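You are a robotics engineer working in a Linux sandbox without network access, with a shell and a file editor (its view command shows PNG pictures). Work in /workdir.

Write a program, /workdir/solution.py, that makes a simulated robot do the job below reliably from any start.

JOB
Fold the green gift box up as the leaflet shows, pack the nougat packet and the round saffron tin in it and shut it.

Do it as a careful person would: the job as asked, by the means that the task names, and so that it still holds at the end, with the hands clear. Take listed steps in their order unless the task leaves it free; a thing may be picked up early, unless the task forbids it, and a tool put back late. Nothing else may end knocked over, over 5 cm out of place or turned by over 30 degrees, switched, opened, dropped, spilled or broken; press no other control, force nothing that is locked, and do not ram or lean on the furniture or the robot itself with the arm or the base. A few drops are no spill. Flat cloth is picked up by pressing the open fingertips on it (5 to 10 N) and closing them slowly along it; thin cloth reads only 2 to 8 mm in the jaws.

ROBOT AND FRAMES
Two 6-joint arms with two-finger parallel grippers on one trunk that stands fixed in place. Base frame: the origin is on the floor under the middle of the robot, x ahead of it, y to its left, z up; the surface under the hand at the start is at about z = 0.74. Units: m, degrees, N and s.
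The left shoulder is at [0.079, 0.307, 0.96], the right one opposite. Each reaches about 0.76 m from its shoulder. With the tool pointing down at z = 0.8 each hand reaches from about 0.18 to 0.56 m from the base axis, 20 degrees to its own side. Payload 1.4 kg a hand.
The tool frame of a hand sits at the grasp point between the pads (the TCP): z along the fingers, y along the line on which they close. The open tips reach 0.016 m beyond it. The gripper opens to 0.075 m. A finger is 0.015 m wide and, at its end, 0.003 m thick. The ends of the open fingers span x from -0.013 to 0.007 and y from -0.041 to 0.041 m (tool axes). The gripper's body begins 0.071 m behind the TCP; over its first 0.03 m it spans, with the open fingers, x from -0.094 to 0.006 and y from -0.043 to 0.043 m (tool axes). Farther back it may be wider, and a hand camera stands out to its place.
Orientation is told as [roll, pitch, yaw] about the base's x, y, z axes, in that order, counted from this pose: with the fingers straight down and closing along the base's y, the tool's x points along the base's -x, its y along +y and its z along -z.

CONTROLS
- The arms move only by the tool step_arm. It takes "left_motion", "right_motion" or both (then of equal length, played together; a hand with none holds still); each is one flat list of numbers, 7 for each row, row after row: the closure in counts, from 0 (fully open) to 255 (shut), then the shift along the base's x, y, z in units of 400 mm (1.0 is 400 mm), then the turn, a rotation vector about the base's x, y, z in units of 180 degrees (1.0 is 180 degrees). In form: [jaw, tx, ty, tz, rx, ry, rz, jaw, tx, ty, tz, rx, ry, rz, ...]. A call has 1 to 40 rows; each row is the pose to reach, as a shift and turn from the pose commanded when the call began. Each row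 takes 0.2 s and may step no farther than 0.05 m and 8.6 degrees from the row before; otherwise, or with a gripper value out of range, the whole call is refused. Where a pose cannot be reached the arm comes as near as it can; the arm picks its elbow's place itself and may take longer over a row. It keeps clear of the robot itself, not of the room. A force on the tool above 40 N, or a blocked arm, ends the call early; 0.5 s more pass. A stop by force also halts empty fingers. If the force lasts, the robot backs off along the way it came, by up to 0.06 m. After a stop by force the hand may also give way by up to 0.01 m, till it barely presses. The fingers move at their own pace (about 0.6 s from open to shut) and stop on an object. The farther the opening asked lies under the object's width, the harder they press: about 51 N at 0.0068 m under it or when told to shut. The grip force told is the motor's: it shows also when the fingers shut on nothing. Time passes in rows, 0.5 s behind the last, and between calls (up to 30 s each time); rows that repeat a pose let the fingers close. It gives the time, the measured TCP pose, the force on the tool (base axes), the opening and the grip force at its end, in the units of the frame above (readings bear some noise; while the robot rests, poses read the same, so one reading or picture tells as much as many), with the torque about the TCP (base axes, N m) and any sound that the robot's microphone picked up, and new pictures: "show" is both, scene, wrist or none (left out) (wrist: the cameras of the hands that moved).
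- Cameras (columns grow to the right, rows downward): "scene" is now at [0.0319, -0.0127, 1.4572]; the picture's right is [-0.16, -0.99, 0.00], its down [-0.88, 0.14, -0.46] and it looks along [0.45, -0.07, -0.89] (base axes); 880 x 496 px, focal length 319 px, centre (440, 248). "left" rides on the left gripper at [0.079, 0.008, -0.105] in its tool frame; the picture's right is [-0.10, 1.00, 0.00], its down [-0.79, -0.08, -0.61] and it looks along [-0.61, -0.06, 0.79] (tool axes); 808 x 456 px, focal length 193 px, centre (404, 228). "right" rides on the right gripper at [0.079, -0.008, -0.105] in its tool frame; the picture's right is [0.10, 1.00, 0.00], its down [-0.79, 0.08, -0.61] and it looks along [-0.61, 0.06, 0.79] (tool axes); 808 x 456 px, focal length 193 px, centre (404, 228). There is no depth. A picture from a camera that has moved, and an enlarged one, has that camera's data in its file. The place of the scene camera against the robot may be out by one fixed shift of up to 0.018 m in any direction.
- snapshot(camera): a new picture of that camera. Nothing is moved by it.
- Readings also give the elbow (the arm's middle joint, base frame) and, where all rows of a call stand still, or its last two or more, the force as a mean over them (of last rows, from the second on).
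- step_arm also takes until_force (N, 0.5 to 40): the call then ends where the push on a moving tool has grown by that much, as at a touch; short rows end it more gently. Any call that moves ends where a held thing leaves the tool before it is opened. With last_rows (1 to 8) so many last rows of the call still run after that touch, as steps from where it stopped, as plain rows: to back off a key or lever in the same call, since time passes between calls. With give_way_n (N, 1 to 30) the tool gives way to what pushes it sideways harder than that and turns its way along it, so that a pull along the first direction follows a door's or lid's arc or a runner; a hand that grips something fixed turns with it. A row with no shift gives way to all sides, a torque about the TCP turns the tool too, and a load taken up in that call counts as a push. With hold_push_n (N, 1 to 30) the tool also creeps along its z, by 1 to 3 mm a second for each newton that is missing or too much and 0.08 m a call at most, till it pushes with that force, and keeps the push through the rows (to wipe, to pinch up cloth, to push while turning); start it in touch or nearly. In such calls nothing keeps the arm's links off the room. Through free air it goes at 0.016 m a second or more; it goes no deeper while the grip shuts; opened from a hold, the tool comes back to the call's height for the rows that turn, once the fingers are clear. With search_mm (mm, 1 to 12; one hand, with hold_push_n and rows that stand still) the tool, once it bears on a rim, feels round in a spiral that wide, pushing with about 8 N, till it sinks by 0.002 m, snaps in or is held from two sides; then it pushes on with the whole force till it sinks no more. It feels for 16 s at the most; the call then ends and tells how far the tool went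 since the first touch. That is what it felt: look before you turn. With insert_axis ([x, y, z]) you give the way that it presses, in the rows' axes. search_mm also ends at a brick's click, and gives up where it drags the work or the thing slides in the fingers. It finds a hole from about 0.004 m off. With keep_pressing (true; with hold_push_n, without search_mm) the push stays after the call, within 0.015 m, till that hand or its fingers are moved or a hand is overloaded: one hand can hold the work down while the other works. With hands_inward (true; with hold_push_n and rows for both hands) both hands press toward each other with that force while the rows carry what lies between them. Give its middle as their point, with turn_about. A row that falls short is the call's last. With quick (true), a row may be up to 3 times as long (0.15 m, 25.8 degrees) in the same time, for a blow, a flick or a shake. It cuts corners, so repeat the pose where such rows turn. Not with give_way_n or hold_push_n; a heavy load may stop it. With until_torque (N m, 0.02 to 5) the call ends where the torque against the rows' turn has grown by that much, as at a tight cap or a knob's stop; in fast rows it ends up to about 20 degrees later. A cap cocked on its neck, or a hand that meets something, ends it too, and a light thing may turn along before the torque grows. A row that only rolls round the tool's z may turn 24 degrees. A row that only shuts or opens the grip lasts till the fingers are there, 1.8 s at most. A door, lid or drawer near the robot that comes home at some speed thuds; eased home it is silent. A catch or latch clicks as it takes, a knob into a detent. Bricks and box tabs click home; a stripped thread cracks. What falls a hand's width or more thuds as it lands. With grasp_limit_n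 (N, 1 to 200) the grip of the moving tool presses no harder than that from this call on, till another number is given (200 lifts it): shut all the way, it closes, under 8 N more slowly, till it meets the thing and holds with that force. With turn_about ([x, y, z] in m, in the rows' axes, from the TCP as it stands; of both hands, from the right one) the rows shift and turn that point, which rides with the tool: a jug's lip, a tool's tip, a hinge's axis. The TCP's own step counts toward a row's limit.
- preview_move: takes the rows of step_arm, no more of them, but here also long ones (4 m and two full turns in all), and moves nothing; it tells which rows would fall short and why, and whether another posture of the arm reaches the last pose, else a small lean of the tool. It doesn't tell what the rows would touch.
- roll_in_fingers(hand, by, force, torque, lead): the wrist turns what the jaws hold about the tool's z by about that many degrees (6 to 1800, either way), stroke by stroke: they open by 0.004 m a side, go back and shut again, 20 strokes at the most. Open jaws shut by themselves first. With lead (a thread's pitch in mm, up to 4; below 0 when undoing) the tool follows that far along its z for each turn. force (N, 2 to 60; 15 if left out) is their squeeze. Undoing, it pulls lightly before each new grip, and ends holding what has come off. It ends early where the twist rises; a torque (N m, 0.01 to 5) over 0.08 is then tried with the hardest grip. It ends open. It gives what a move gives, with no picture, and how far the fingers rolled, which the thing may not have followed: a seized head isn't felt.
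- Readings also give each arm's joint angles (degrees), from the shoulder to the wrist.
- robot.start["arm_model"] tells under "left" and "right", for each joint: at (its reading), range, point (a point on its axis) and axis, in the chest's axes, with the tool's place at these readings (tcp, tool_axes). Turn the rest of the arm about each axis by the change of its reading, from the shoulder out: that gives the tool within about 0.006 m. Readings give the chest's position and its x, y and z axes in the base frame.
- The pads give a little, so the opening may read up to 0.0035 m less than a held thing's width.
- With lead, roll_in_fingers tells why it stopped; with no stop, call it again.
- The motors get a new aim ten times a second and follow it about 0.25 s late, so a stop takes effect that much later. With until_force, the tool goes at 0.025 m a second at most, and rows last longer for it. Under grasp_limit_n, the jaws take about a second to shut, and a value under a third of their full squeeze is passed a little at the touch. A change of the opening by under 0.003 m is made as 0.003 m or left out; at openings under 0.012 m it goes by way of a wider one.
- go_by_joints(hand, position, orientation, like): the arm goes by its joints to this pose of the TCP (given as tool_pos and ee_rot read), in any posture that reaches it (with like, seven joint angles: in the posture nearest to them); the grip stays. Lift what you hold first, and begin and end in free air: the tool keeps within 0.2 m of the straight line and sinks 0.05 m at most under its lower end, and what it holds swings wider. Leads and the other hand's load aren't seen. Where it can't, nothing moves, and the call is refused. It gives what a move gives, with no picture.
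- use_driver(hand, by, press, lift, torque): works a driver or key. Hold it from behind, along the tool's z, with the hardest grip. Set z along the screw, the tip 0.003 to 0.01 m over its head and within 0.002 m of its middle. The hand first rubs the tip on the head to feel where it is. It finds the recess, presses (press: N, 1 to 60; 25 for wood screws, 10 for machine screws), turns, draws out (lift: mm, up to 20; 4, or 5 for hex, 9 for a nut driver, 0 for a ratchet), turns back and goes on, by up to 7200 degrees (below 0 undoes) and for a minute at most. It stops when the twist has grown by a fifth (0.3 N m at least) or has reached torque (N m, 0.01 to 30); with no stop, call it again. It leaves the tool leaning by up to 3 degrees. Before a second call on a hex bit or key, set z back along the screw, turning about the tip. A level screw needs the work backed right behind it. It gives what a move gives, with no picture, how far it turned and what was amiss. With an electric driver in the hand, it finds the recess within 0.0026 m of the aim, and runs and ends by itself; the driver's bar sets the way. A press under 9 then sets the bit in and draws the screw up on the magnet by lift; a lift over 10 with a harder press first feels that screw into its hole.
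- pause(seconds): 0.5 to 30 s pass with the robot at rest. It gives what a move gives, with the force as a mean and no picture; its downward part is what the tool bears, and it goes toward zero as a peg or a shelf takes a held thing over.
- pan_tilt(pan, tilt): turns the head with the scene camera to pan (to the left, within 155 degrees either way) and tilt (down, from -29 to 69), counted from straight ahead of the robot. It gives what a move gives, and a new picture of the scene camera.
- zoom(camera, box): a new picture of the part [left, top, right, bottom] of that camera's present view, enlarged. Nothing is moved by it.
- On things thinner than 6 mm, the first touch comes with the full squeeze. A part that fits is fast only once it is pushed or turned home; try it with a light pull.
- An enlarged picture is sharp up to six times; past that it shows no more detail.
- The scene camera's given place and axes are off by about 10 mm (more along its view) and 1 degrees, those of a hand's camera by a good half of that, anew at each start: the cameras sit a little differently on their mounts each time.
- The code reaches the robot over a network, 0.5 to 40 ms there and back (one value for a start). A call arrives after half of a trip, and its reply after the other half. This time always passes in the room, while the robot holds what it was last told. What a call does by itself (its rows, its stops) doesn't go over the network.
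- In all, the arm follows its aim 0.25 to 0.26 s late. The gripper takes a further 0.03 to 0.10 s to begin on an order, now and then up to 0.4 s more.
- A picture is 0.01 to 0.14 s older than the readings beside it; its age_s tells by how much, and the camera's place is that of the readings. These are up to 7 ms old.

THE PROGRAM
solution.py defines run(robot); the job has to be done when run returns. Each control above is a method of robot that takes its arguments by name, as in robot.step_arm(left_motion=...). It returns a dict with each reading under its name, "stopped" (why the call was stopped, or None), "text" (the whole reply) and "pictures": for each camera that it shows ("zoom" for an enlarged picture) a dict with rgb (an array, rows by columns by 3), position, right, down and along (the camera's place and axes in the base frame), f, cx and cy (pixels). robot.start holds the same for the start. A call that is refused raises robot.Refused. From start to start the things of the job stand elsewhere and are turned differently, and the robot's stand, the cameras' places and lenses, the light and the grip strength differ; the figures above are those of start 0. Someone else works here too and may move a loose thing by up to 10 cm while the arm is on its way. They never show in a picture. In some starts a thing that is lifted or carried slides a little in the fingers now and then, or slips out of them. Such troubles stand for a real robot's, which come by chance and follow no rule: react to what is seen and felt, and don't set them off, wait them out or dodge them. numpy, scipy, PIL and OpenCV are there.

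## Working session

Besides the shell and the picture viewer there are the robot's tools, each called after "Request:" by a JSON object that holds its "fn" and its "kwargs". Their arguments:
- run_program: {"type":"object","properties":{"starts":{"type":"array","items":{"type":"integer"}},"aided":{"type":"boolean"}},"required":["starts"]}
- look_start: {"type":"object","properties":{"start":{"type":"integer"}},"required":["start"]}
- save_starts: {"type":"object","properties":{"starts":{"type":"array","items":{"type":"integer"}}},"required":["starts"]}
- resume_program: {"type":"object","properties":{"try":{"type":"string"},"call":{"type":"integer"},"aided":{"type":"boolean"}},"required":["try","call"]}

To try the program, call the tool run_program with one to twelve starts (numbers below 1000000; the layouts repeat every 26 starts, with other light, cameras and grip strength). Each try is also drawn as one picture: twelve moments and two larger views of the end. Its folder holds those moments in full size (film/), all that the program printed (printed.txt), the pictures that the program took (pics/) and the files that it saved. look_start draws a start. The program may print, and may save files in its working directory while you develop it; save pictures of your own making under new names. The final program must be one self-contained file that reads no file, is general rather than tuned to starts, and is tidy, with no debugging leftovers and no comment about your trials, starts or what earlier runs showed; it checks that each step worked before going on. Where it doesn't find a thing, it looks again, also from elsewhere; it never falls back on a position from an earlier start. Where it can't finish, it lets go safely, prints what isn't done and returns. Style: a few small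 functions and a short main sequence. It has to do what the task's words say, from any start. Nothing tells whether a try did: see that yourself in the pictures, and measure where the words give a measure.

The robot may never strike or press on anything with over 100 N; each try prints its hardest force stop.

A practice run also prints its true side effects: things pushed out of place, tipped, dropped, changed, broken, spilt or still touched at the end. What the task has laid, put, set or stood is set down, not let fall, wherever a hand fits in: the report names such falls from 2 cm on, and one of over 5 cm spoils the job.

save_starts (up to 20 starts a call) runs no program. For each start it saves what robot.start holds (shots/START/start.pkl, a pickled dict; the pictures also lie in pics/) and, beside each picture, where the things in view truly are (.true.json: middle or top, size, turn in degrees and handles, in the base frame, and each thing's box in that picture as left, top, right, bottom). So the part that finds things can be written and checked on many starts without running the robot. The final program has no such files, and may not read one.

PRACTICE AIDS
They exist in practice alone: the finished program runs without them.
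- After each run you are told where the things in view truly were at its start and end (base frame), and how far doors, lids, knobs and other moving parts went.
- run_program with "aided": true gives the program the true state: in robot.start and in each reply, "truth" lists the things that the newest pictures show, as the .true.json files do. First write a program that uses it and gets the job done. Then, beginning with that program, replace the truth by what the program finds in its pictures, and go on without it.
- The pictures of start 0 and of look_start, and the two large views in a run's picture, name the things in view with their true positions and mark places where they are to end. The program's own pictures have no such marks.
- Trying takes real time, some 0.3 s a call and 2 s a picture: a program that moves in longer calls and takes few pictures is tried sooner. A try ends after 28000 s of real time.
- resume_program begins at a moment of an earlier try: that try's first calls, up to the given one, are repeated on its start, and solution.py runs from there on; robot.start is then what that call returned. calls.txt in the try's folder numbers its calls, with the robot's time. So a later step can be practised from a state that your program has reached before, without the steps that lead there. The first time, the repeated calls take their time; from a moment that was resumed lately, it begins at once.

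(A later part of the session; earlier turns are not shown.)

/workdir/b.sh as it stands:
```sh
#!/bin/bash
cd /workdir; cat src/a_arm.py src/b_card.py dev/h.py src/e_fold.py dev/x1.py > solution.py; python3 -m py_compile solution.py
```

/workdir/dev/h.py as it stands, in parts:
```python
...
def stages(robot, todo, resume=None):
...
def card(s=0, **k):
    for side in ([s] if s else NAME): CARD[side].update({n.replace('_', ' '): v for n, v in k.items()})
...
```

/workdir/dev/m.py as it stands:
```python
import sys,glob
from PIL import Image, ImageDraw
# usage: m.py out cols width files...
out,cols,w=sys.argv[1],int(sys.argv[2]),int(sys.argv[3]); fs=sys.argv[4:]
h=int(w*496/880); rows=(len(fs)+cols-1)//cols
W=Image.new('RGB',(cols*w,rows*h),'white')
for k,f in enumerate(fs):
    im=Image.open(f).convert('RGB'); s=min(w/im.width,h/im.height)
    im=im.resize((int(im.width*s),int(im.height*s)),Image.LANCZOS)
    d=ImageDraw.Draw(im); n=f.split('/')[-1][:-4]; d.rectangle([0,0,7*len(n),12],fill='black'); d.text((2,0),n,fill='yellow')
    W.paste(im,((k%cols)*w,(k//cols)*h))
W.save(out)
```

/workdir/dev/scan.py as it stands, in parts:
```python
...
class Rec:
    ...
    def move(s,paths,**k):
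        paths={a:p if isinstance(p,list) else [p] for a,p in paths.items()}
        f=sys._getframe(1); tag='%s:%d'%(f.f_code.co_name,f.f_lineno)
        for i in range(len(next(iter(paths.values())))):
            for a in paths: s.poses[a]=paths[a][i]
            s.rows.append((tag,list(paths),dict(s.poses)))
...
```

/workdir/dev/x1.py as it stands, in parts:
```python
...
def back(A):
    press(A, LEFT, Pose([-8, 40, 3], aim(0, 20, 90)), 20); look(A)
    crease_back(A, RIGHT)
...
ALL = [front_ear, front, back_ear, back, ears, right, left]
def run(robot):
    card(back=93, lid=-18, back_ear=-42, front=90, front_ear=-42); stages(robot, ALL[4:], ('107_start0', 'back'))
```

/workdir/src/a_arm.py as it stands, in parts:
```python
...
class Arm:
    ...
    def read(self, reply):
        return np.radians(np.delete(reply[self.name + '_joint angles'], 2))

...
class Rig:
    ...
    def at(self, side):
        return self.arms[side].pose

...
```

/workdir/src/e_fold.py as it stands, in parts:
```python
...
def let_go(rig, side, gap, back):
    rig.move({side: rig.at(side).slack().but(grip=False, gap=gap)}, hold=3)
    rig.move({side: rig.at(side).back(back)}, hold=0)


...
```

Request:
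{"fn": "resume_program", "kwargs": {"try": "107_start0", "call": 107, "aided": true}}

```text
start 0: the program ran to its end; ended at 372 s after 61 calls; force stops 1, the hardest at 40 N; side effects: gift box is still touched; picture: runs/108_start0/film.png
truly, at the start (base frame, m): green gift box middle [0.345, 0.05, 0.741], turned -90.0 degrees; nougat packet middle [0.385, -0.315, 0.756], turned -75.0 degrees; green gift box inside top [0.349, 0.05, 0.743], turned -90.0 degrees; round saffron tin middle [0.296, -0.338, 0.756], turned -75.0 degrees; sweets board middle [0.339, -0.327, 0.744], turned -75.0 degrees; green gift box left inner wall middle [0.345, 0.238, 0.741], turned to 0.0 degrees (shut 90.0, open 0.0); green gift box left wall top middle [0.345, 0.206, 0.741], turned to 0.0 degrees (shut 90.0, open 0.0); green gift box right inner wall middle [0.345, -0.138, 0.741], turned to 0.0 degrees (shut 90.0, open 0.0); green gift box left outer wall middle [0.345, 0.173, 0.741], turned to -0.0 degrees (shut 90.0, open 0.0); green gift box right wall top middle [0.345, -0.106, 0.741], turned to 0.0 degrees (shut 90.0, open 0.0); green gift box left front ear middle [0.26, 0.165, 0.741], turned to -0.0 degrees (shut 90.0, open 0.0); green gift box right outer wall middle [0.345, -0.073, 0.741], turned to -0.0 degrees (shut 90.0, open 0.0); green gift box left back ear middle [0.43, 0.165, 0.741], turned to 0.0 degrees (shut 90.0, open 0.0); green gift box right back ear middle [0.43, -0.065, 0.741], turned to 0.0 degrees (shut 90.0, open 0.0); green gift box right front ear middle [0.26, -0.065, 0.741], turned to -0.0 degrees (shut 90.0, open 0.0); green gift box right lid wing middle [0.516, -0.054, 0.741], turned to 0.0 degrees (shut 90.0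, open 0.0)
truly, at the end (base frame, m): green gift box middle [0.382, 0.127, 0.741], turned -86.0 degrees; nougat packet middle [0.385, -0.315, 0.756], turned -75.0 degrees; green gift box inside top [0.386, 0.127, 0.743], turned -86.0 degrees; round saffron tin middle [0.296, -0.338, 0.756], turned -75.0 degrees; green gift box left back ear middle [0.41, 0.221, 0.772], turned to 85.3 degrees (shut 90.0, open 0.0); green gift box right inner wall middle [0.395, -0.059, 0.753], turned to 1.9 degrees (shut 90.0, open 0.0); green gift box left front ear middle [0.342, 0.217, 0.771], turned to 82.1 degrees (shut 90.0, open 0.0); green gift box left outer wall middle [0.373, 0.249, 0.742], turned to 0.0 degrees (shut 90.0, open 0.0); green gift box back wall middle [0.441, 0.131, 0.771], turned to 83.4 degrees (shut 90.0, open 0.0); green gift box front wall middle [0.324, 0.123, 0.771], turned to 86.6 degrees (shut 90.0, open 0.0); green gift box right wall top middle [0.393, -0.029, 0.743], turned to 16.7 degrees (shut 90.0, open 0.0); green gift box left wall top middle [0.37, 0.282, 0.742], turned to 1.1 degrees (shut 90.0, open 0.0); green gift box right outer wall middle [0.391, 0.004, 0.741], turned to -0.0 degrees (shut 90.0, open 0.0); green gift box lid middle [0.469, 0.133, 0.85], turned to -19.0 degrees (shut 90.0, open 0.0); green gift box left lid wing middle [0.461, 0.236, 0.851], turned to 1.2 degrees (shut 90.0, open 0.0); green gift box left inner wall middle [0.368, 0.314, 0.743], turned to 1.2 degrees (shut 90.0, open 0.0)
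truly, parts that move: green gift box left inner wall turns from 90 (shut) to 0 (open) degrees: 0 at the start, 0 to 1.4 on the way, 1.2 at the end; green gift box left wall top turns from 90 (shut) to 0 (open) degrees: 0 at the start, 0 to 1.7 on the way, 1.1 at the end; green gift box right inner wall turns from 90 (shut) to 0 (open) degrees: 0 at the start, 0 to 15.1 on the way, 1.9 at the end; green gift box left outer wall turns from 90 (shut) to 0 (open) degrees: -0 at the start, -3.8 to 1.9 on the way, 0 at the end; green gift box right wall top turns from 90 (shut) to 0 (open) degrees: 0 at the start, 0 to 40.4 on the way, 16.7 at the end; green gift box left front ear turns from 90 (shut) to 0 (open) degrees: -0 at the start, -78.9 to 156 on the way, 82.1 at the end; green gift box right outer wall turns from 90 (shut) to 0 (open) degrees: -0 at the start, -8.1 to 5.4 on the way, -0 at the end; green gift box left back ear turns from 90 (shut) to 0 (open) degrees: 0 at the start, -77 to 165.8 on the way, 85.3 at the end
T109  BW=94 FW=88 L=-19 LBE=-42 LFE=-42 RBE=-42 RFE=-42 RLW=-4 box (1,2,0) 0 tilt 0 | r(-7,2,0) w52
T113  BW=81 LBE=166 LLW=1 box (-1,0,0) 1 tilt 0 | l(7,-2,4) w1 r(-7,3,0) w52
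T116  LBE=86 box (-1,0,0) 1 tilt 0 | l(3,2,0) w1 r(-7,2,0) w52
T120  FW=83 LFE=156 | l(-8,-2,1) w1 r(-8,2,-1) w52
T123  LFE=82 | l(3,0,-1) w1 r(-8,2,-1) w52
T127   | l(-5,2,0) w52
T131  BW=73 RBE=157 box (0,0,0) -1 tilt 0 | l(-5,2,0) w52 r(7,-3,7) w0
T134  RBE=82 box (0,0,0) -1 tilt 0 | l(-6,2,0) w52 r(1,-2,-2) w0
T138  RFE=153 | l(-6,2,0) w52 r(-6,-3,0) w0
T141  FW=82 RFE=80 | l(-6,2,0) w52 r(2,-2,1) w0
== ears ends at call 141
T145  BW=92 RBE=90 box (0,0,0) 1 tilt 0 | l(-6,2,0) w52 r(-1,-3,2) w3
T152  BW=83 FW=92 RBE=82 RFE=90 box (0,0,0) 1 tilt 0 | l(-6,1,0) w52 r(-7,3,1) w3
T157  FW=87 RFE=80 box (0,0,0) 1 tilt 0 | l(-6,1,0) w52
T161 up RIW=4 ROW=4 RWT=4 | l(-6,2,0) w52 r(-2,-3,-4) w70
T163 top RIW=15 ROW=5 RWT=40 | l(-6,2,0) w52 r(-1,-7,-3) w70
T165  RIW=2 ROW=-0 RWT=17 | l(-6,2,0) w52 r(-2,0,8) w37
  !166 ['stops so far: 1, the hardest at 40 N', 'stopped in row 5 (right hand): the force on the tool passed its limit at 40 N (the readings are from after the stop); the commanded pose is now the measured o
FAILED a move ended early: stopped in row 5 (right hand): the force on the tool passed its limit at 40 N (the readings are from after the stop); the commanded pose is now the measured one [('right', 698), ('roll_side', 634), ('pry', 484), ('move', 242)]
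```

```bash
cd /workdir; cat dev/s2.py | sed -n 20,70p; cat dev/x1_left.py | head -30; for r in 084 086 066; do grep -B12 -A1 '== flap' runs/${r}_start0/printed.txt | cut -c1-170; done
```

```text
        return first + [ear_push(wall, e, 0.4 + e / 100) for e in range(0, 151, 15)]
    return [ear_push(wall, e, max(0, 0.4 + e / 100)) for e in range(-60, 151, 15)]

def fold_ear(A, s, wall):
    path = ear_path(wall)
    A.move({s: Pose([0, 220, 100], aim(45, 10, 20))}, swing=True, hold=0)
    A.move({s: [path[0].back(65), path[0]]}, swing=True); T(A, s)
    for part in (path[1:-10], path[-10:-5], path[-5:-2], path[-2:]):
        A.move({s: part}, step=8); T(A, s)
    A.move({s: [ear_push(wall, e, max(0, e - 90) / 60) for e in (135, 120, 100, 80, 65)]}, step=10, hold=0)
    A.move({s: A.at(s).back(70)}, hold=0); T(A, s, sync=True); card(s, **{wall + '_ear': 80})

def ears_r(A, s=RIGHT):
    slide_to(A, 385, A.origin[1], Pose([0, 20, 3], aim(20, 3, 90), 50))
    press(A, -s, HOLD, 16); T(A, sync=True)
    fold_ear(A, s, 'back'); fold_ear(A, s, 'front')

def flap_tip(outer, curl, y=197):
    return on('inner', {'outer': outer, 'top': curl, 'inner': curl}, -6, y, -1)

def flap_up(A, s=RIGHT):
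    pitch = 15
    get_under(A, s, 0, 218.5, pitch, pitch, 7, 20)
    A.move({s: [Pose(flap_tip(a, a / 4, 203), aim(min(60, 85 - 1.3 * a), pitch), 40, 1, rx(a) @ [0, 0, a / 50]) for a in (15, 25, 35, 45, 55)]}, step=8); T(A, s)
    A.move({s: [Pose(flap_tip(a, a / 6, 203), aim(min(60, 85 - 1.3 * a), pitch), 40, 1) for a in (45, 35, 25, 18)]}, step=10, hold=0)
    A.move({s: A.at(s).back(50)}, hold=0); T(A, s, sync=True)

def roll_pose(outer, curl, lean, fy, fz):
    inner = flap_tip(outer, curl)
    gap = (96.5 - inner[1]) / cos(lean) if outer == 90 else np.interp(outer, [40, 80], [0, 44])
    return Pose(inner, aim(lean, np.interp(lean, [30, 60], [28, 16])), gap, -1, [0, fy, fz])

ROLL = [(20, 2, 62, 0, 0), (35, 6, 60, -.3, .5), (50, 11, 60, -.8, .5), (65, 16, 60, -1.3, .3), (80, 22, 55, -2, 0), (90, 30, 45, -2.5, -1),
        (90, 38, 36, -2.5, -2), (90, 45, 28, -2.5, -2.5), (90, 53, 20, -2, -3), (90, 62, 12, -1.5, -3.5), (90, 72, 5, -1, -3), (90, 82, 0, 0, -2)]

def roll(A, s=RIGHT):
    path = [roll_pose(*k) for k in ROLL]
    A.move({s: [path[0].back(50), path[0]]}); T(A, s)
    for part in (path[1:4], path[4:6], path[6:8], path[8:10], path[10:]):
        A.move({s: part}, step=7); T(A, s)
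    A.move({s: Pose([-6, 90, 24], aim(0, 30), 8, 0, [0, 0, -1], grip=True)}, hold=5, grasp_limit_n=30); T(A, s)
    A.move({s: A.at(s).but(force=[0, 0, -10])}, hold=3); T(A, s)
    let_go(A, s, 35, 70); T(A, s); T(A, sync=True)

def run(robot):
    stages(robot, [ears_r, flap_up, roll], ('052_start0', 'crease'))
HOLD2 = Pose([0, 35, 3], aim(30, 3, 90), 60)
SLIDER = Pose([0, 0, 3], aim(0, 24), 70)
def click(A, s, to):
    for lean in (-10, -17, -24):
        A.move({s: A.at(s).but(axes=aim(lean, 26), gap=10 - lean * .4, force=[0, 0, -14])}, step=4, hold=2); heard = 'click' in A.reply['text']; T(A, s)
        if heard: break
    A.move({s: A.at(s).but(axes=aim(0, 26), gap=10, force=[0, 0, -2])}, step=4, hold=0)
    goal = np.array([*to, 740.]); held = A.at(s)
    A.set_box(goal, 0)
    A.move({s: held}, hold=2)
    let_go(A, s, 35, 70); T(A, s, sync=True)

def shift_r(A):
    card(front=88, back=91, lid=-20, front_ear=80, back_ear=80); card(RIGHT, outer=90, top=79, inner=101, front_ear=90, back_ear=90)
    click(A, RIGHT, (390, 50)); park(A, LEFT, RIGHT)

def flap_l(A, s=LEFT):
    press(A, -s, HOLD2, 18); T(A, sync=True)
    pry(A, s, 0, FLAP_ARC, aim(15, 15), 7, 0); T(A, s)

def stand_l(A, s=LEFT):
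    def under(outer, force): return Pose(on('outer', {'outer': outer}, -3, 145, -2), aim(54, 14), force=rx(outer) @ [0, 0, force])
    A.move({s: [Pose([-3, 192, 24], aim(50, 12)), Pose([-3, 165, 17], aim(52, 14)), under(16, 0)]}, step=7); T(A, s)
    A.move({s: [under(a, f) for a, f in ((25, 2), (35, 3))]}, step=5); T(A, s)
    A.move({s: [under(a, f) for a, f in ((50, 3), (65, 2), (80, 2), (90, 2))]}, step=5); T(A, s)
    A.move({s: [under(a, 0) for a in (70, 50, 38)] + [roll_pose(36, 12, 60, 0, 0)]}, step=8); T(A, s)

def roll_l(A, s=LEFT):
    path = [roll_pose(*k) for k in ROLL[2:]]
    for part in (path[:2], path[2:4], path[4:6], path[6:8], path[8:]):
T311  BW=91 FW=88 L=-20 LBE=79 LFE=76 RFE=90 RIW=101 RLW=-3 ROW=90 RWT=78 | r(-7,2,-1) w59
T315 up LIW=4 LOW=5 LWT=5 | l(-4,-5,-1) w71 r(-8,1,-1) w59
T317  LIW=0 LOW=-0 LWT=0 box (-1,-2,0) 0 tilt 0 | l(1,0,1) w40 r(-8,3,-1) w59
T319   | l(2,-7,1) w40 r(-9,3,-1) w59
T322   | l(0,0,-1) w40 r(-9,3,-1) w59
== flap_l ends at call 322
T324   | l(-2,1,-2) w0 r(-9,3,-1) w59
T311  BW=91 FW=88 L=-20 LBE=79 LFE=76 RFE=90 RIW=101 RLW=-3 ROW=90 RWT=78 | r(-7,2,0) w59
T315 up LIW=4 LOW=5 LWT=5 | l(-2,-5,-1) w71 r(-7,2,0) w59
T317 top LIW=16 LOW=2 LWT=42 | l(-2,-6,-2) w70 r(-8,2,-1) w59
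T319 rest LIW=2 LOW=0 LWT=16 | l(-4,-1,-2) w0 r(-8,2,-1) w59
T321   | l(-3,2,-2) w0 r(-8,2,-1) w59
== flap_l ends at call 321
T323  LIW=8 LOW=14 LWT=29 | l(2,2,-3) w0 r(-7,2,-1) w59
T197  BW=71 FW=80 L=-21 LBE=80 LFE=-35 RBE=72 RFE=77 box [0. 0. 1.] 0.0 tilt 0 | l[-2.  1. -2.] w0 r[-3.  2. -1.] w54
T199  BW=71 FW=82 LBE=80 LFE=7 RBE=72 RFE=77 box [0. 0. 1.] 0.0 tilt 0 | l[-5.  3. -4.] w0 r[-3.  2. -1.] w54
T201  BW=71 FW=86 LBE=80 LFE=75 RBE=72 RFE=77 box [0. 0. 1.] 0.0 tilt 0 | l[-0.  1.  0.] w0 r[-4.  2. -1.] w54
T203  BW=71 FW=77 LBE=80 LFE=116 RBE=72 RFE=77 box [0. 0. 1.] 0.0 tilt 0 | l[ 0. -4.  2.] w0 r[-4.  2. -1.] w54
T205  BW=71 FW=73 LBE=80 LFE=148 RBE=72 RFE=77 box [0. 0. 1.] 0.0 tilt 0 | l[-8. -1.  0.] w0 r[-3.  1. -0.] w54
T208  BW=71 FW=73 LBE=80 LFE=76 RBE=72 RFE=77 box [0. 0. 1.] 0.0 tilt 0 | l[4. 0. 1.] w0 r[-4.  2. -1.] w54
== ears_l ends at call 208
T212  BW=71 FW=73 L=-21 LBE=80 LFE=76 RBE=72 RFE=77 box [0. 0. 1.] 0.0 tilt 0 | l[-8.  3. -0.] w59 r[-1.  1. -1.] w54
T216 up BW=71 FW=73 LBE=80 LFE=76 RBE=72 RFE=77 RIW=5 ROW=4 RWT=6 box [0. 0. 1.] 0.0 tilt 0 | l[-7.  3. -0.] w59 r[-1. -4.  1.] w71
T218  BW=71 FW=73 LBE=79 LFE=76 RBE=72 RFE=77 RIW=4 ROW=8 RWT=4 box [0. 0. 1.] 0.0 tilt 0 | l[-7.  3.  0.] w59 r[-1. -0. -0.] w40
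T220  BW=71 FW=73 LBE=79 LFE=76 RBE=79 RFE=79 RIW=6 RLW=-3 ROW=63 RWT=7 box [0. 0. 1.] 0.0 tilt 0 | l[-7.  3.  0.] w59 r[ 3. -3.  1.] w40
T223  BW=71 FW=73 L=-21 LBE=79 LFE=76 RFE=78 ROW=28 box [-1.  0.  1.] 0.0 tilt 0 | l[-7.  3.  0.] w59 r[-1.  1.  1.] w40
== flap_r ends at call 225
T227  BW=71 FW=73 L=-21 LBE=79 LFE=76 RBE=79 RFE=78 box [0. 0. 1.] 0.0 tilt 0 | l[-1. -2. -1.] w36 r[-1. -1. -1.] w40
```

```bash
cd /workdir; python3 - <<'E'
s=open('src/e_fold.py').read()
s=s.replace("rig.move({side: rig.at(side).back(back)}, hold=0)","rig.move({side: rig.at(side).back(back)}, hold=0, grasp_limit_n=200)")
open('src/e_fold.py','w').write(s)
s=open('dev/x1.py').read()
s=s.replace("stages(robot, ALL[4:], ('107_start0', 'back'))","card(front_ear=80, back_ear=80); stages(robot, ALL[5:], ('108_start0', 'ears'))")
open('dev/x1.py','w').write(s)
E
./b.sh
```

```text
(no output)
```

Request:
{"fn": "resume_program", "kwargs": {"try": "108_start0", "call": 141, "aided": true}}

```text
start 0: the program ran to its end; ended at 485 s after 81 calls; force stops 0; side effects: none; picture: runs/109_start0/film.png
truly, at the start (base frame, m): green gift box middle [0.345, 0.05, 0.741], turned -90.0 degrees; nougat packet middle [0.385, -0.315, 0.756], turned -75.0 degrees; green gift box inside top [0.349, 0.05, 0.743], turned -90.0 degrees; round saffron tin middle [0.296, -0.338, 0.756], turned -75.0 degrees; sweets board middle [0.339, -0.327, 0.744], turned -75.0 degrees; green gift box left inner wall middle [0.345, 0.238, 0.741], turned to 0.0 degrees (shut 90.0, open 0.0); green gift box left wall top middle [0.345, 0.206, 0.741], turned to 0.0 degrees (shut 90.0, open 0.0); green gift box right inner wall middle [0.345, -0.138, 0.741], turned to 0.0 degrees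 (shut 90.0, open 0.0); green gift box left outer wall middle [0.345, 0.173, 0.741], turned to -0.0 degrees (shut 90.0, open 0.0); green gift box right wall top middle [0.345, -0.106, 0.741], turned to 0.0 degrees (shut 90.0, open 0.0); green gift box left front ear middle [0.26, 0.165, 0.741], turned to -0.0 degrees (shut 90.0, open 0.0); green gift box right outer wall middle [0.345, -0.073, 0.741], turned to -0.0 degrees (shut 90.0, open 0.0); green gift box left back ear middle [0.43, 0.165, 0.741], turned to 0.0 degrees (shut 90.0, open 0.0); green gift box right back ear middle [0.43, -0.065, 0.741], turned to 0.0 degrees (shut 90.0, open 0.0); green gift box right front ear middle [0.26, -0.065, 0.741], turned to -0.0 degrees (shut 90.0, open 0.0); green gift box right lid wing middle [0.516, -0.054, 0.741], turned to 0.0 degrees (shut 90.0, open 0.0)
truly, at the end (base frame, m): green gift box middle [0.383, 0.102, 0.741], turned -91.0 degrees; nougat packet middle [0.385, -0.315, 0.756], turned -75.0 degrees; green gift box inside top [0.387, 0.102, 0.743], turned -91.0 degrees; round saffron tin middle [0.296, -0.338, 0.756], turned -75.0 degrees; green gift box left lid wing middle [0.462, 0.204, 0.853], turned to 1.2 degrees (shut 90.0, open 0.0); green gift box left wall top middle [0.385, 0.192, 0.801], turned to 80.6 degrees (shut 90.0, open 0.0); green gift box right lid wing middle [0.459, -0.003, 0.852], turned to -4.1 degrees (shut 90.0, open 0.0); sweets board middle [0.339, -0.327, 0.744], turned -75.0 degrees; green gift box left outer wall middle [0.385, 0.196, 0.771], turned to 89.6 degrees (shut 90.0, open 0.0); green gift box left inner wall middle [0.385, 0.189, 0.773], turned to 98.6 degrees (shut 90.0, open 0.0); green gift box right wall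 top middle [0.381, 0.012, 0.801], turned to 79.8 degrees (shut 90.0, open 0.0); green gift box right outer wall middle [0.381, 0.009, 0.771], turned to 89.6 degrees (shut 90.0, open 0.0); green gift box right front ear middle [0.349, 0.013, 0.77], turned to 89.5 degrees (shut 90.0, open 0.0); green gift box right inner wall middle [0.381, 0.016, 0.773], turned to 99.4 degrees (shut 90.0, open 0.0); green gift box tuck flap middle [0.488, 0.1, 0.928], turned to -0.0 degrees (shut 90.0, open 0.0); green gift box lid middle [0.46, 0.1, 0.852], turned to -19.3 degrees (shut 90.0, open 0.0)
truly, parts that move: green gift box left inner wall turns from 90 (shut) to 0 (open) degrees: 0 at the start, 0 to 100 on the way, 98.6 at the end; green gift box left wall top turns from 90 (shut) to 0 (open) degrees: 0 at the start, 0 to 98.8 on the way, 80.6 at the end; green gift box right inner wall turns from 90 (shut) to 0 (open) degrees: 0 at the start, 0 to 105.7 on the way, 99.4 at the end; green gift box left outer wall turns from 90 (shut) to 0 (open) degrees: -0 at the start, -0 to 90.5 on the way, 89.6 at the end; green gift box right wall top turns from 90 (shut) to 0 (open) degrees: 0 at the start, 0 to 89.8 on the way, 79.8 at the end; green gift box left front ear turns from 90 (shut) to 0 (open) degrees: -0 at the start, -42.3 to 156 on the way, 89.5 at the end; green gift box right outer wall turns from 90 (shut) to 0 (open) degrees: -0 at the start, -0 to 90.7 on the way, 89.6 at the end; green gift box left back ear turns from 90 (shut) to 0 (open) degrees: 0 at the start, -42.1 to 165.8 on the way, 89.5 at the end
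T145  BW=92 FW=82 LBE=85 LFE=82 RBE=90 RFE=80 RLW=-4 box (0,0,0) 1 tilt 0 | l(-6,2,0) w52 r(0,-3,2) w3
T152  BW=84 FW=92 RBE=82 RFE=90 box (0,-1,0) 1 tilt 0 | l(-6,1,0) w52 r(-8,2,1) w3
T157  FW=87 L=-19 RFE=80 box (0,-1,0) 1 tilt 0 | l(-6,1,0) w52
T161 up RIW=3 ROW=4 RWT=4 | l(-6,1,0) w52 r(-2,-4,-5) w70
T163 top RIW=16 ROW=11 RWT=33 | l(-6,1,0) w52 r(-2,-9,-3) w70
T165  RIW=2 ROW=0 RWT=12 | l(-6,1,0) w52 r(-6,3,-3) w0
T169  FW=84 RBE=90 RFE=90 ROW=90 RWT=14 | l(-6,2,0) w52 r(0,-1,-1) w0
T172  RBE=94 RFE=94 RIW=14 RWT=53 | l(-7,3,0) w52 r(-3,-3,6) w55
T174  RBE=89 RFE=89 RIW=70 ROW=89 RWT=90 | l(-7,3,0) w52 r(1,-3,1) w24
  !175 ['stopped in row 9 (right hand): the held thing left the tool; the commanded pose is now the measured one']
T178  RIW=104 ROW=90 RWT=76 box (0,-2,0) 0 tilt 0 | l(-7,2,0) w52 r(2,2,4) w10
  !182 ['heard: click, click']
T188  LFE=79 RIW=99 RWT=80 box (-2,-7,0) 2 tilt 0 |
== right ends at call 188
T190  BW=88 FW=88 LBE=80 | r(-7,6,-1) w48
T194 up LIW=4 LOW=5 LWT=4 | l(-5,-4,-4) w70 r(-8,6,-1) w48
T196 top LIW=15 LOW=8 LWT=35 | l(-5,-6,-5) w70 r(-8,6,-1) w48
T198  LIW=-0 LOW=0 LWT=13 | l(-2,2,4) w21 r(-7,6,-1) w48
T202  LBE=89 LFE=89 LIW=1 LOW=85 LWT=15 | l(-5,3,-3) w0 r(-8,6,-1) w48
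T205  LIW=12 LOW=90 LWT=59 | l(-9,-2,0) w55 r(-8,6,-1) w48
T207  LIW=60 LWT=99 | l(-4,-2,0) w22 r(-8,6,-1) w48
T210  LIW=63 LWT=96 | l(-2,-5,11) w22 r(-8,6,-1) w48
  !216 ['heard: click, click']
T222  LIW=99 LWT=81 box (-2,2,0) -1 tilt 0 |
== left ends at call 222
```

```bash
cd /workdir; cat dev/vis0.py dev/cal2.py dev/e3.py; python3 dev/m.py pics/a.png 4 440 $(for i in 1 2 3 4 5 7 8 9 10 12 13 15 17 18 21 23; do echo shots/$i/pics/*scene.png; done)
```

```text
import numpy as np, cv2
from scipy.optimize import least_squares
from scipy.ndimage import map_coordinates, gaussian_filter
HALF = np.array([(-105.5,0),(-106.5,4.5),(-110,9),(-116,11),(-116,91.5),(-114.5,91.5),(-112,118),(-99,144),(-62,144),(-58.8,141),(-58.3,152),(-58.3,155),(-54.5,155),(-51,218.5),
  (51,218.5),(54.5,155),(58.3,155),(58.3,152),(58.8,141),(62,144),(99,144),(112,118),(114.5,91.5),(116,91.5),(116,83.5),(119,83.5),(121.8,93.6),(128.7,105),(138.7,115.3),(151.5,124.7),(166,133.1),(203.3,133.1),(220.3,83.5),(227.5,83.5),(227.5,78),(259,78),(267,76.4),(274,71.5),(279,64.5),(280.5,56.5),(280.5,0)])/1000
OUT = np.vstack([HALF[:-1], (HALF[1:]*[1,-1])[::-1]])
def samples(poly, ds=0.004):
    P=[];N=[];I=[]
    for i,(a,b) in enumerate(zip(poly,np.roll(poly,-1,0))):
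        L=np.linalg.norm(b-a)
        if L<0.006: continue
        n=max(1,int(L/ds)); t=(np.arange(n)+.5)/n; d=(b-a)/L
        P+=list(a+t[:,None]*(b-a)); N+=[[-d[1],d[0]]]*n; I+=[i]*n
    return np.array(P),np.array(N),np.array(I)
SP,SN,SI=samples(OUT)
def greenness(rgb):
    f=cv2.GaussianBlur(rgb.astype(np.float32),(0,0),0.7)
    return (f[...,1]-f[...,0])/(f[...,1]+f[...,0]+12)
def pj(C,R,f,cx,cy,X):
    q=(X-C)@R; z=np.maximum(q[...,2],1e-3)
    return np.stack([cx+f*q[...,0]/z,cy+f*q[...,1]/z],-1)
def fit_cam(c,origin,expv,free_f=False,draw=None):
    C0=np.array(c['position'])-origin; R0=np.array([c['right'],c['down'],c['along']]).T
    U,_,V=np.linalg.svd(R0); R0=U@V
    g=greenness(c['rgb']); red=cv2.GaussianBlur(c['rgb'][...,0].astype(np.float32),(0,0),0.6)
    gm=np.clip(g/0.12,0,1); tb=(g<0.05)&(red>70)
    H,W=g.shape; x=np.zeros(7)
    cam=lambda x:(C0+x[:3],expv(x[3:6])@R0,c['f']*(1+x[6]*free_f),c['cx'],c['cy'])
    for rng in [30,20,12,8,5,3,3,2]:
        C=cam(x)[0]; facing=((C[:2]-SP)*SN).sum(1)>0
        X=np.c_[SP,np.where(facing,0.0,0.003)]
        u=pj(*cam(x),X); t=pj(*cam(x),X+np.c_[SN[:,1],-SN[:,0],0*SN[:,0]]*1e-4)-u
        n=np.c_[-t[:,1],t[:,0]]; n/=np.linalg.norm(n,axis=1)[:,None]+1e-12
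        o=pj(*cam(x),X+np.c_[SN,0*SN[:,0]]*1e-4)-u; n*=np.sign((n*o).sum(1))[:,None]
        s=np.arange(-rng-3,rng+3.01,0.5); Q=u[:,None]+s[None,:,None]*n[:,None]
        S=lambda im:map_coordinates(im,[Q[...,1]-.5,Q[...,0]-.5],order=1,cval=0)
        G=S(gm);T=S(tb.astype('f'));Rd=S(red)
        gr=Rd[:,7:-5]-Rd[:,5:-7]
        sc=gr*G[:,:-12]*T[:,12:]*np.exp(-0.5*(s[6:-6]/rng)**2)
        k=np.clip(sc.argmax(1),1,gr.shape[1]-2); i=np.arange(len(k))
        a,b,d=gr[i,k-1],gr[i,k],gr[i,k+1]; off=s[6:-6][k]+0.5*np.clip(0.5*(a-d)/np.minimum(a-2*b+d,-1e-3),-1,1)
        ok=(sc[i,k]>10)&(u[:,0]>3)&(u[:,0]<W-3)&(u[:,1]>3)&(u[:,1]<H-3)&((X-C)@cam(x)[1][:,2]>0.02)
        tgt=u+off[:,None]*n
        res=lambda x:np.r_[((pj(*cam(x),X[ok])-tgt[ok])*n[ok]).sum(1),x[:3]/0.01*rng/8,x[3:6]/0.08*rng/8,x[6]/0.02]
        r=least_squares(res,x,loss='cauchy',f_scale=max(0.4,rng/6),x_scale=0.01); x=r.x
    e=r.fun[:-7]; scale=np.abs((o*n).sum(1))[ok]/1e-4
    if draw is not None:
        im=cv2.resize(c['rgb'][...,::-1],None,fx=2,fy=2)
        for p,k in zip(pj(*cam(x),X),ok): cv2.circle(im,(int(p[0]*2),int(p[1]*2)),1,(0,0,255) if k else (255,0,0),-1)
        cv2.imwrite(draw,im)
    return dict(C=cam(x)[0]+origin,R=cam(x)[1],x=x,n=ok.sum(),med=np.median(np.abs(e)),idx=np.nonzero(ok)[0],emm=-e/scale*1000,scale=scale)
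import pickle,sys,numpy as np
sys.path.insert(0,'dev'); from lib1 import *
from scipy.optimize import least_squares
D=pickle.load(open('/tmp/cal.pkl','rb'))
st=pickle.load(open('shots/0/start.pkl','rb'))
def grav(K,q):
    p,R,J,P=K.fk(q); A=J[3:].T
    hand=p+R@[-0.04,0,-0.11]
    ms=[(1,1.47,(P[1]+P[2])/2),(2,0.98,(P[2]+P[3])/2),(3,0.47,(P[3]+P[4])/2),(4,0.4,P[5]),(5,0.7,hand)]
    return np.array([sum(A[j]@np.cross(c-P[j],[0,0,-9.81*m]) for k,m,c in ms if k>=j) for j in range(6)])
for d in sorted({F['d'] for F in D}):
  for h in HANDS:
    K=Kin(st,h); S=[F for F in D if F['d']==d and F['h']==h]
    for F in S:
        c=F['c']; F['Rc']=F['Rt'].T@np.array([c['right'],c['down'],c['along']]).T; F['tc']=F['Rt'].T@(c['position']-F['p']); F['g']=grav(K,F['q']); F['s']=np.tanh(np.degrees(F['qc']-F['q'])/0.4)
    Rc=Rot.from_matrix([F['Rc'] for F in S]).mean().as_matrix(); tc=np.mean([F['tc'] for F in S],0)
    print(d,h,tc,np.std([F['tc'] for F in S],0))
    for name,mask in [('off',[1,0,0,0]),('off+flex',[1,1,0,0]),('off+flex+bl',[1,1,1,0]),('off+flex+bl+dir',[1,1,1,1])]:
        def res(x,pr=False):
            e=[]
            for F in S:
                q=F['q']+np.radians(x[:6]+mask[1]*x[6:12]*F['g']+mask[2]*x[12:18]*np.tanh(F['g']/0.05)+mask[3]*x[24:30]*F['s'])
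                p0,R0_,_,_=K.fk(F['q']); p,R,_,_=K.fk(q); p=p+F['p']-p0; R=R@R0_.T@F['Rt']
                e.append(np.r_[(p+R@(tc+x[18:21]/1000)-F['C'])*1000,np.degrees(rotv(R@expv(np.radians(x[21:24]))@Rc@F['R'].T))*4])
            if pr: return np.array(e)
            return np.r_[np.ravel(e),x[:18]/3,x[18:21]/10,x[21:]/2]
        r=least_squares(res,np.zeros(30)); e=res(r.x,1)
        print('  ',name,'rms mm',e[:,:3].std(0).round(2),'deg',(e[:,3:].std(0)/4).round(2),'\n      off',r.x[:6].round(2),*(['flex',r.x[6:12].round(2)] if mask[1] else []),*(['bl',r.x[12:18].round(2)] if mask[2] else []),*(['dir',r.x[24:].round(2)] if mask[3] else []),'cam',r.x[18:24].round(1))
print(np.array([F['g'] for F in S]).round(2)[:6])
def run(robot):
    A = Arms(robot); rng = np.random.default_rng(1)
    b = [t for t in robot.start['truth'] if t['name'] == 'green gift box'][0]['centre'] if 'truth' in robot.start else [0.345, 0.05]
    A.go(left=([0.25,0.35,0.95], rpy(), 255), right=([0.25,-0.35,0.95], rpy(), 255), joint=True, quiet=True)
    robot.pan_tilt(pan=np.degrees(np.arctan2(b[1], b[0])), tilt=62)
    A.log.append((None, robot.snapshot(camera='scene')))
    for h, sg in (('left', 1), ('right', -1)):
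        n = 0
        while n < 16:
            p = np.array([b[0] + rng.uniform(-0.12, 0.12), b[1] + sg * rng.uniform(-0.05, 0.2), rng.uniform(0.83, 0.92)])
            R = RX(-sg * rng.uniform(-10, 45)) @ RY(rng.uniform(-35, 20)) @ RZ(-sg * rng.uniform(-40, 130)) @ R0
            q, e = A.K[h].ik(p, R, A.q[h])
            if e > 1e-4 or (np.abs(q - A.K[h].rng.T) < 0.1).any(): continue
            cam = p + R @ [0.079, 0, -0.105]; v = np.array([b[0] + 0.03, b[1], 0.74]) - cam
            if v @ R @ [-0.4, 0, 0.9] < 0.75 * np.linalg.norm(v): continue
            n += 1
            A.go(**{h: (p, R, 255)}, joint=True, quiet=True, show='wrist')
            for k in range(2):
                dq = np.radians(rng.choice([-4, 4], 6)) * [1, .7, .7, 1, 1, 1]
                p2, R2 = A.K[h].fk(np.clip(q + dq, A.K[h].rng[:,0]+.02, A.K[h].rng[:,1]-.02))[:2]
                if p2[2] > 0.79: A.go(**{h: (p2, R2, 255)}, joint=True, quiet=True, step=0.02)
        A.go(**{h: ([0.25, sg*0.35, 0.95], rpy(), 255)}, joint=True, quiet=True)
    pickle.dump(A.log, open('log.pkl', 'wb'))
```

View /workdir/pics/a.png

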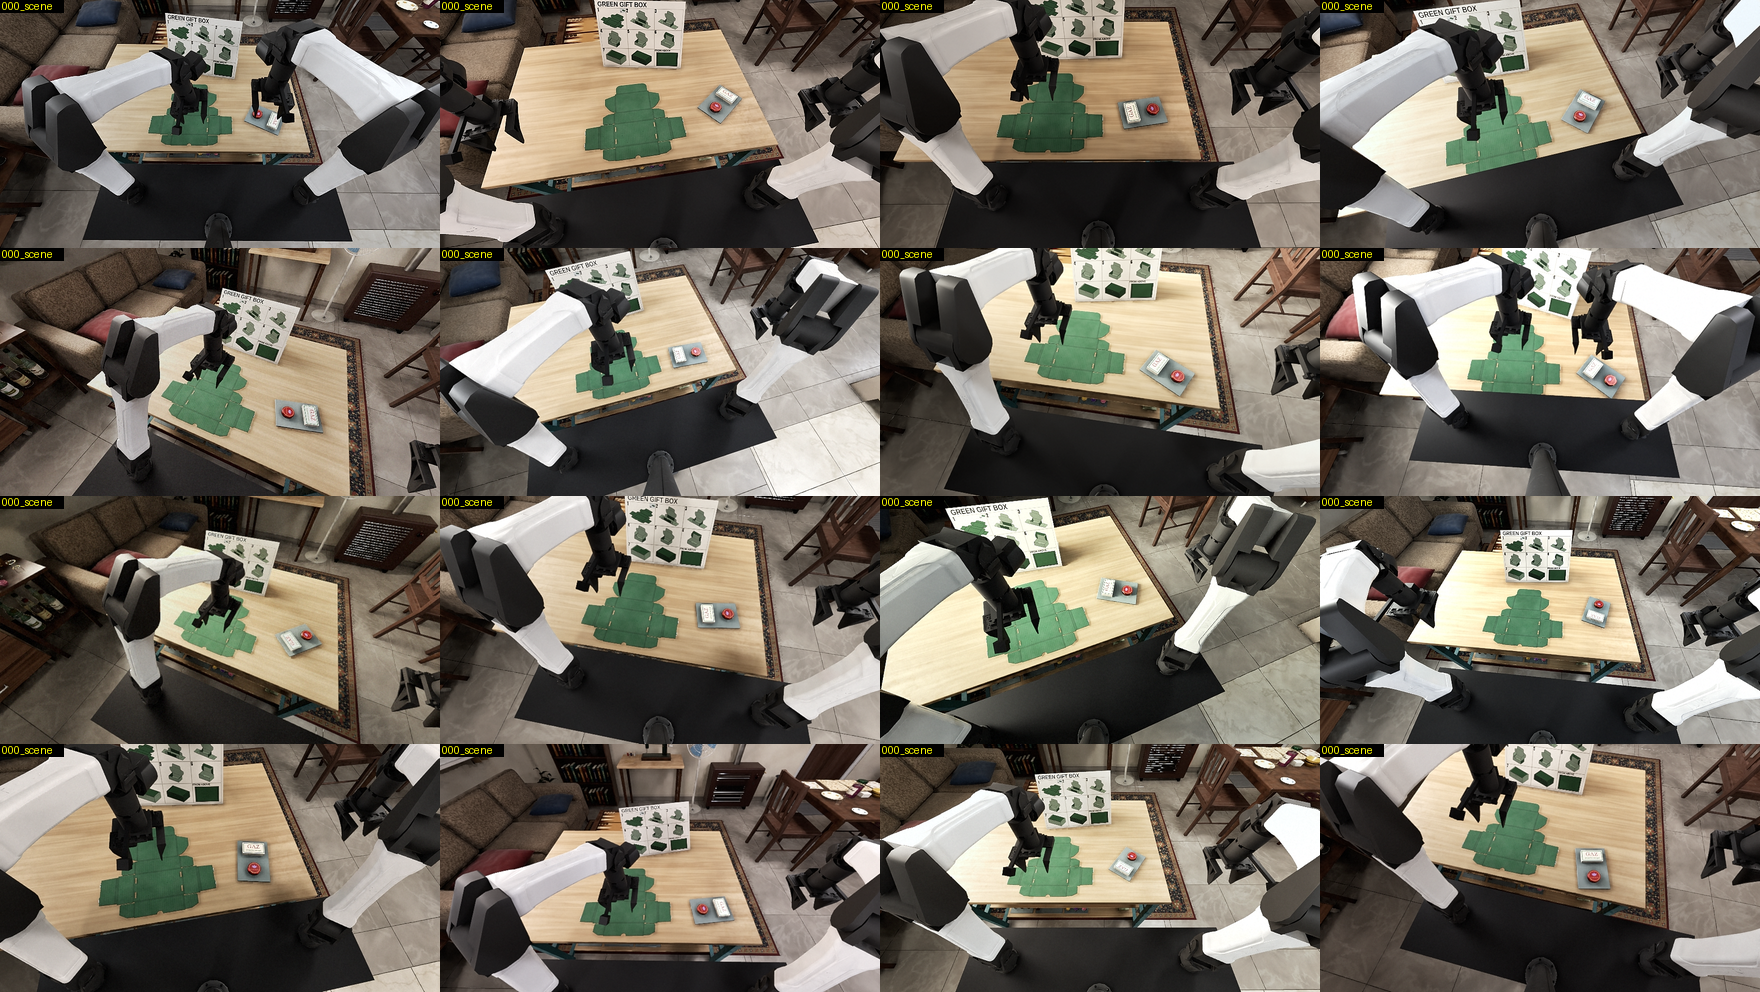

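```bash
cd /workdir; ls runs/109_start0/pics | grep -v json | tr '\n' ' '; ls runs/108_start0/pics | grep zoom | grep -v json | tr '\n' ' ';  ls runs/096_start0/pics | grep zoom | grep -v json | tr '\n' ' '; cat $(ls runs/109_start0/pics/*zoom*.json | head -1)
```

```text
178_zoom.png 183_right.png 191_right.png 196_zoom.png 200_right.png 203_right.png 205_zoom.png 209_right.png 213_right.png 215_right.png 219_right.png 230_zoom.png 232_zoom.png 237_left.png 239_left.png 241_zoom.png 245_left.png 249_left.png 251_left.png 254_left.png 267_zoom.png 137_zoom.png 139_zoom.png 147_zoom.png 155_zoom.png 160_zoom.png 168_zoom.png 176_zoom.png 194_zoom.png 203_zoom.png 469_zoom.png 485_zoom.png 504_zoom.png 533_zoom.png {"position": [0.0317, -0.0128, 1.4572], "right": [-0.1613, -0.9869, -0.0001], "down": [-0.8758, 0.1431, -0.4609], "along": [0.4549, -0.0743, -0.8874], "f": 1169.7, "cx": 748.0, "cy": 237.0, "age_s": 0.118}
```

```bash
cd /workdir; python3 dev/m.py pics/a.png 2 880 runs/108_start0/pics/137_zoom.png runs/109_start0/pics/196_zoom.png runs/109_start0/pics/267_zoom.png runs/096_start0/pics/504_zoom.png
```

```text
(no output)
```

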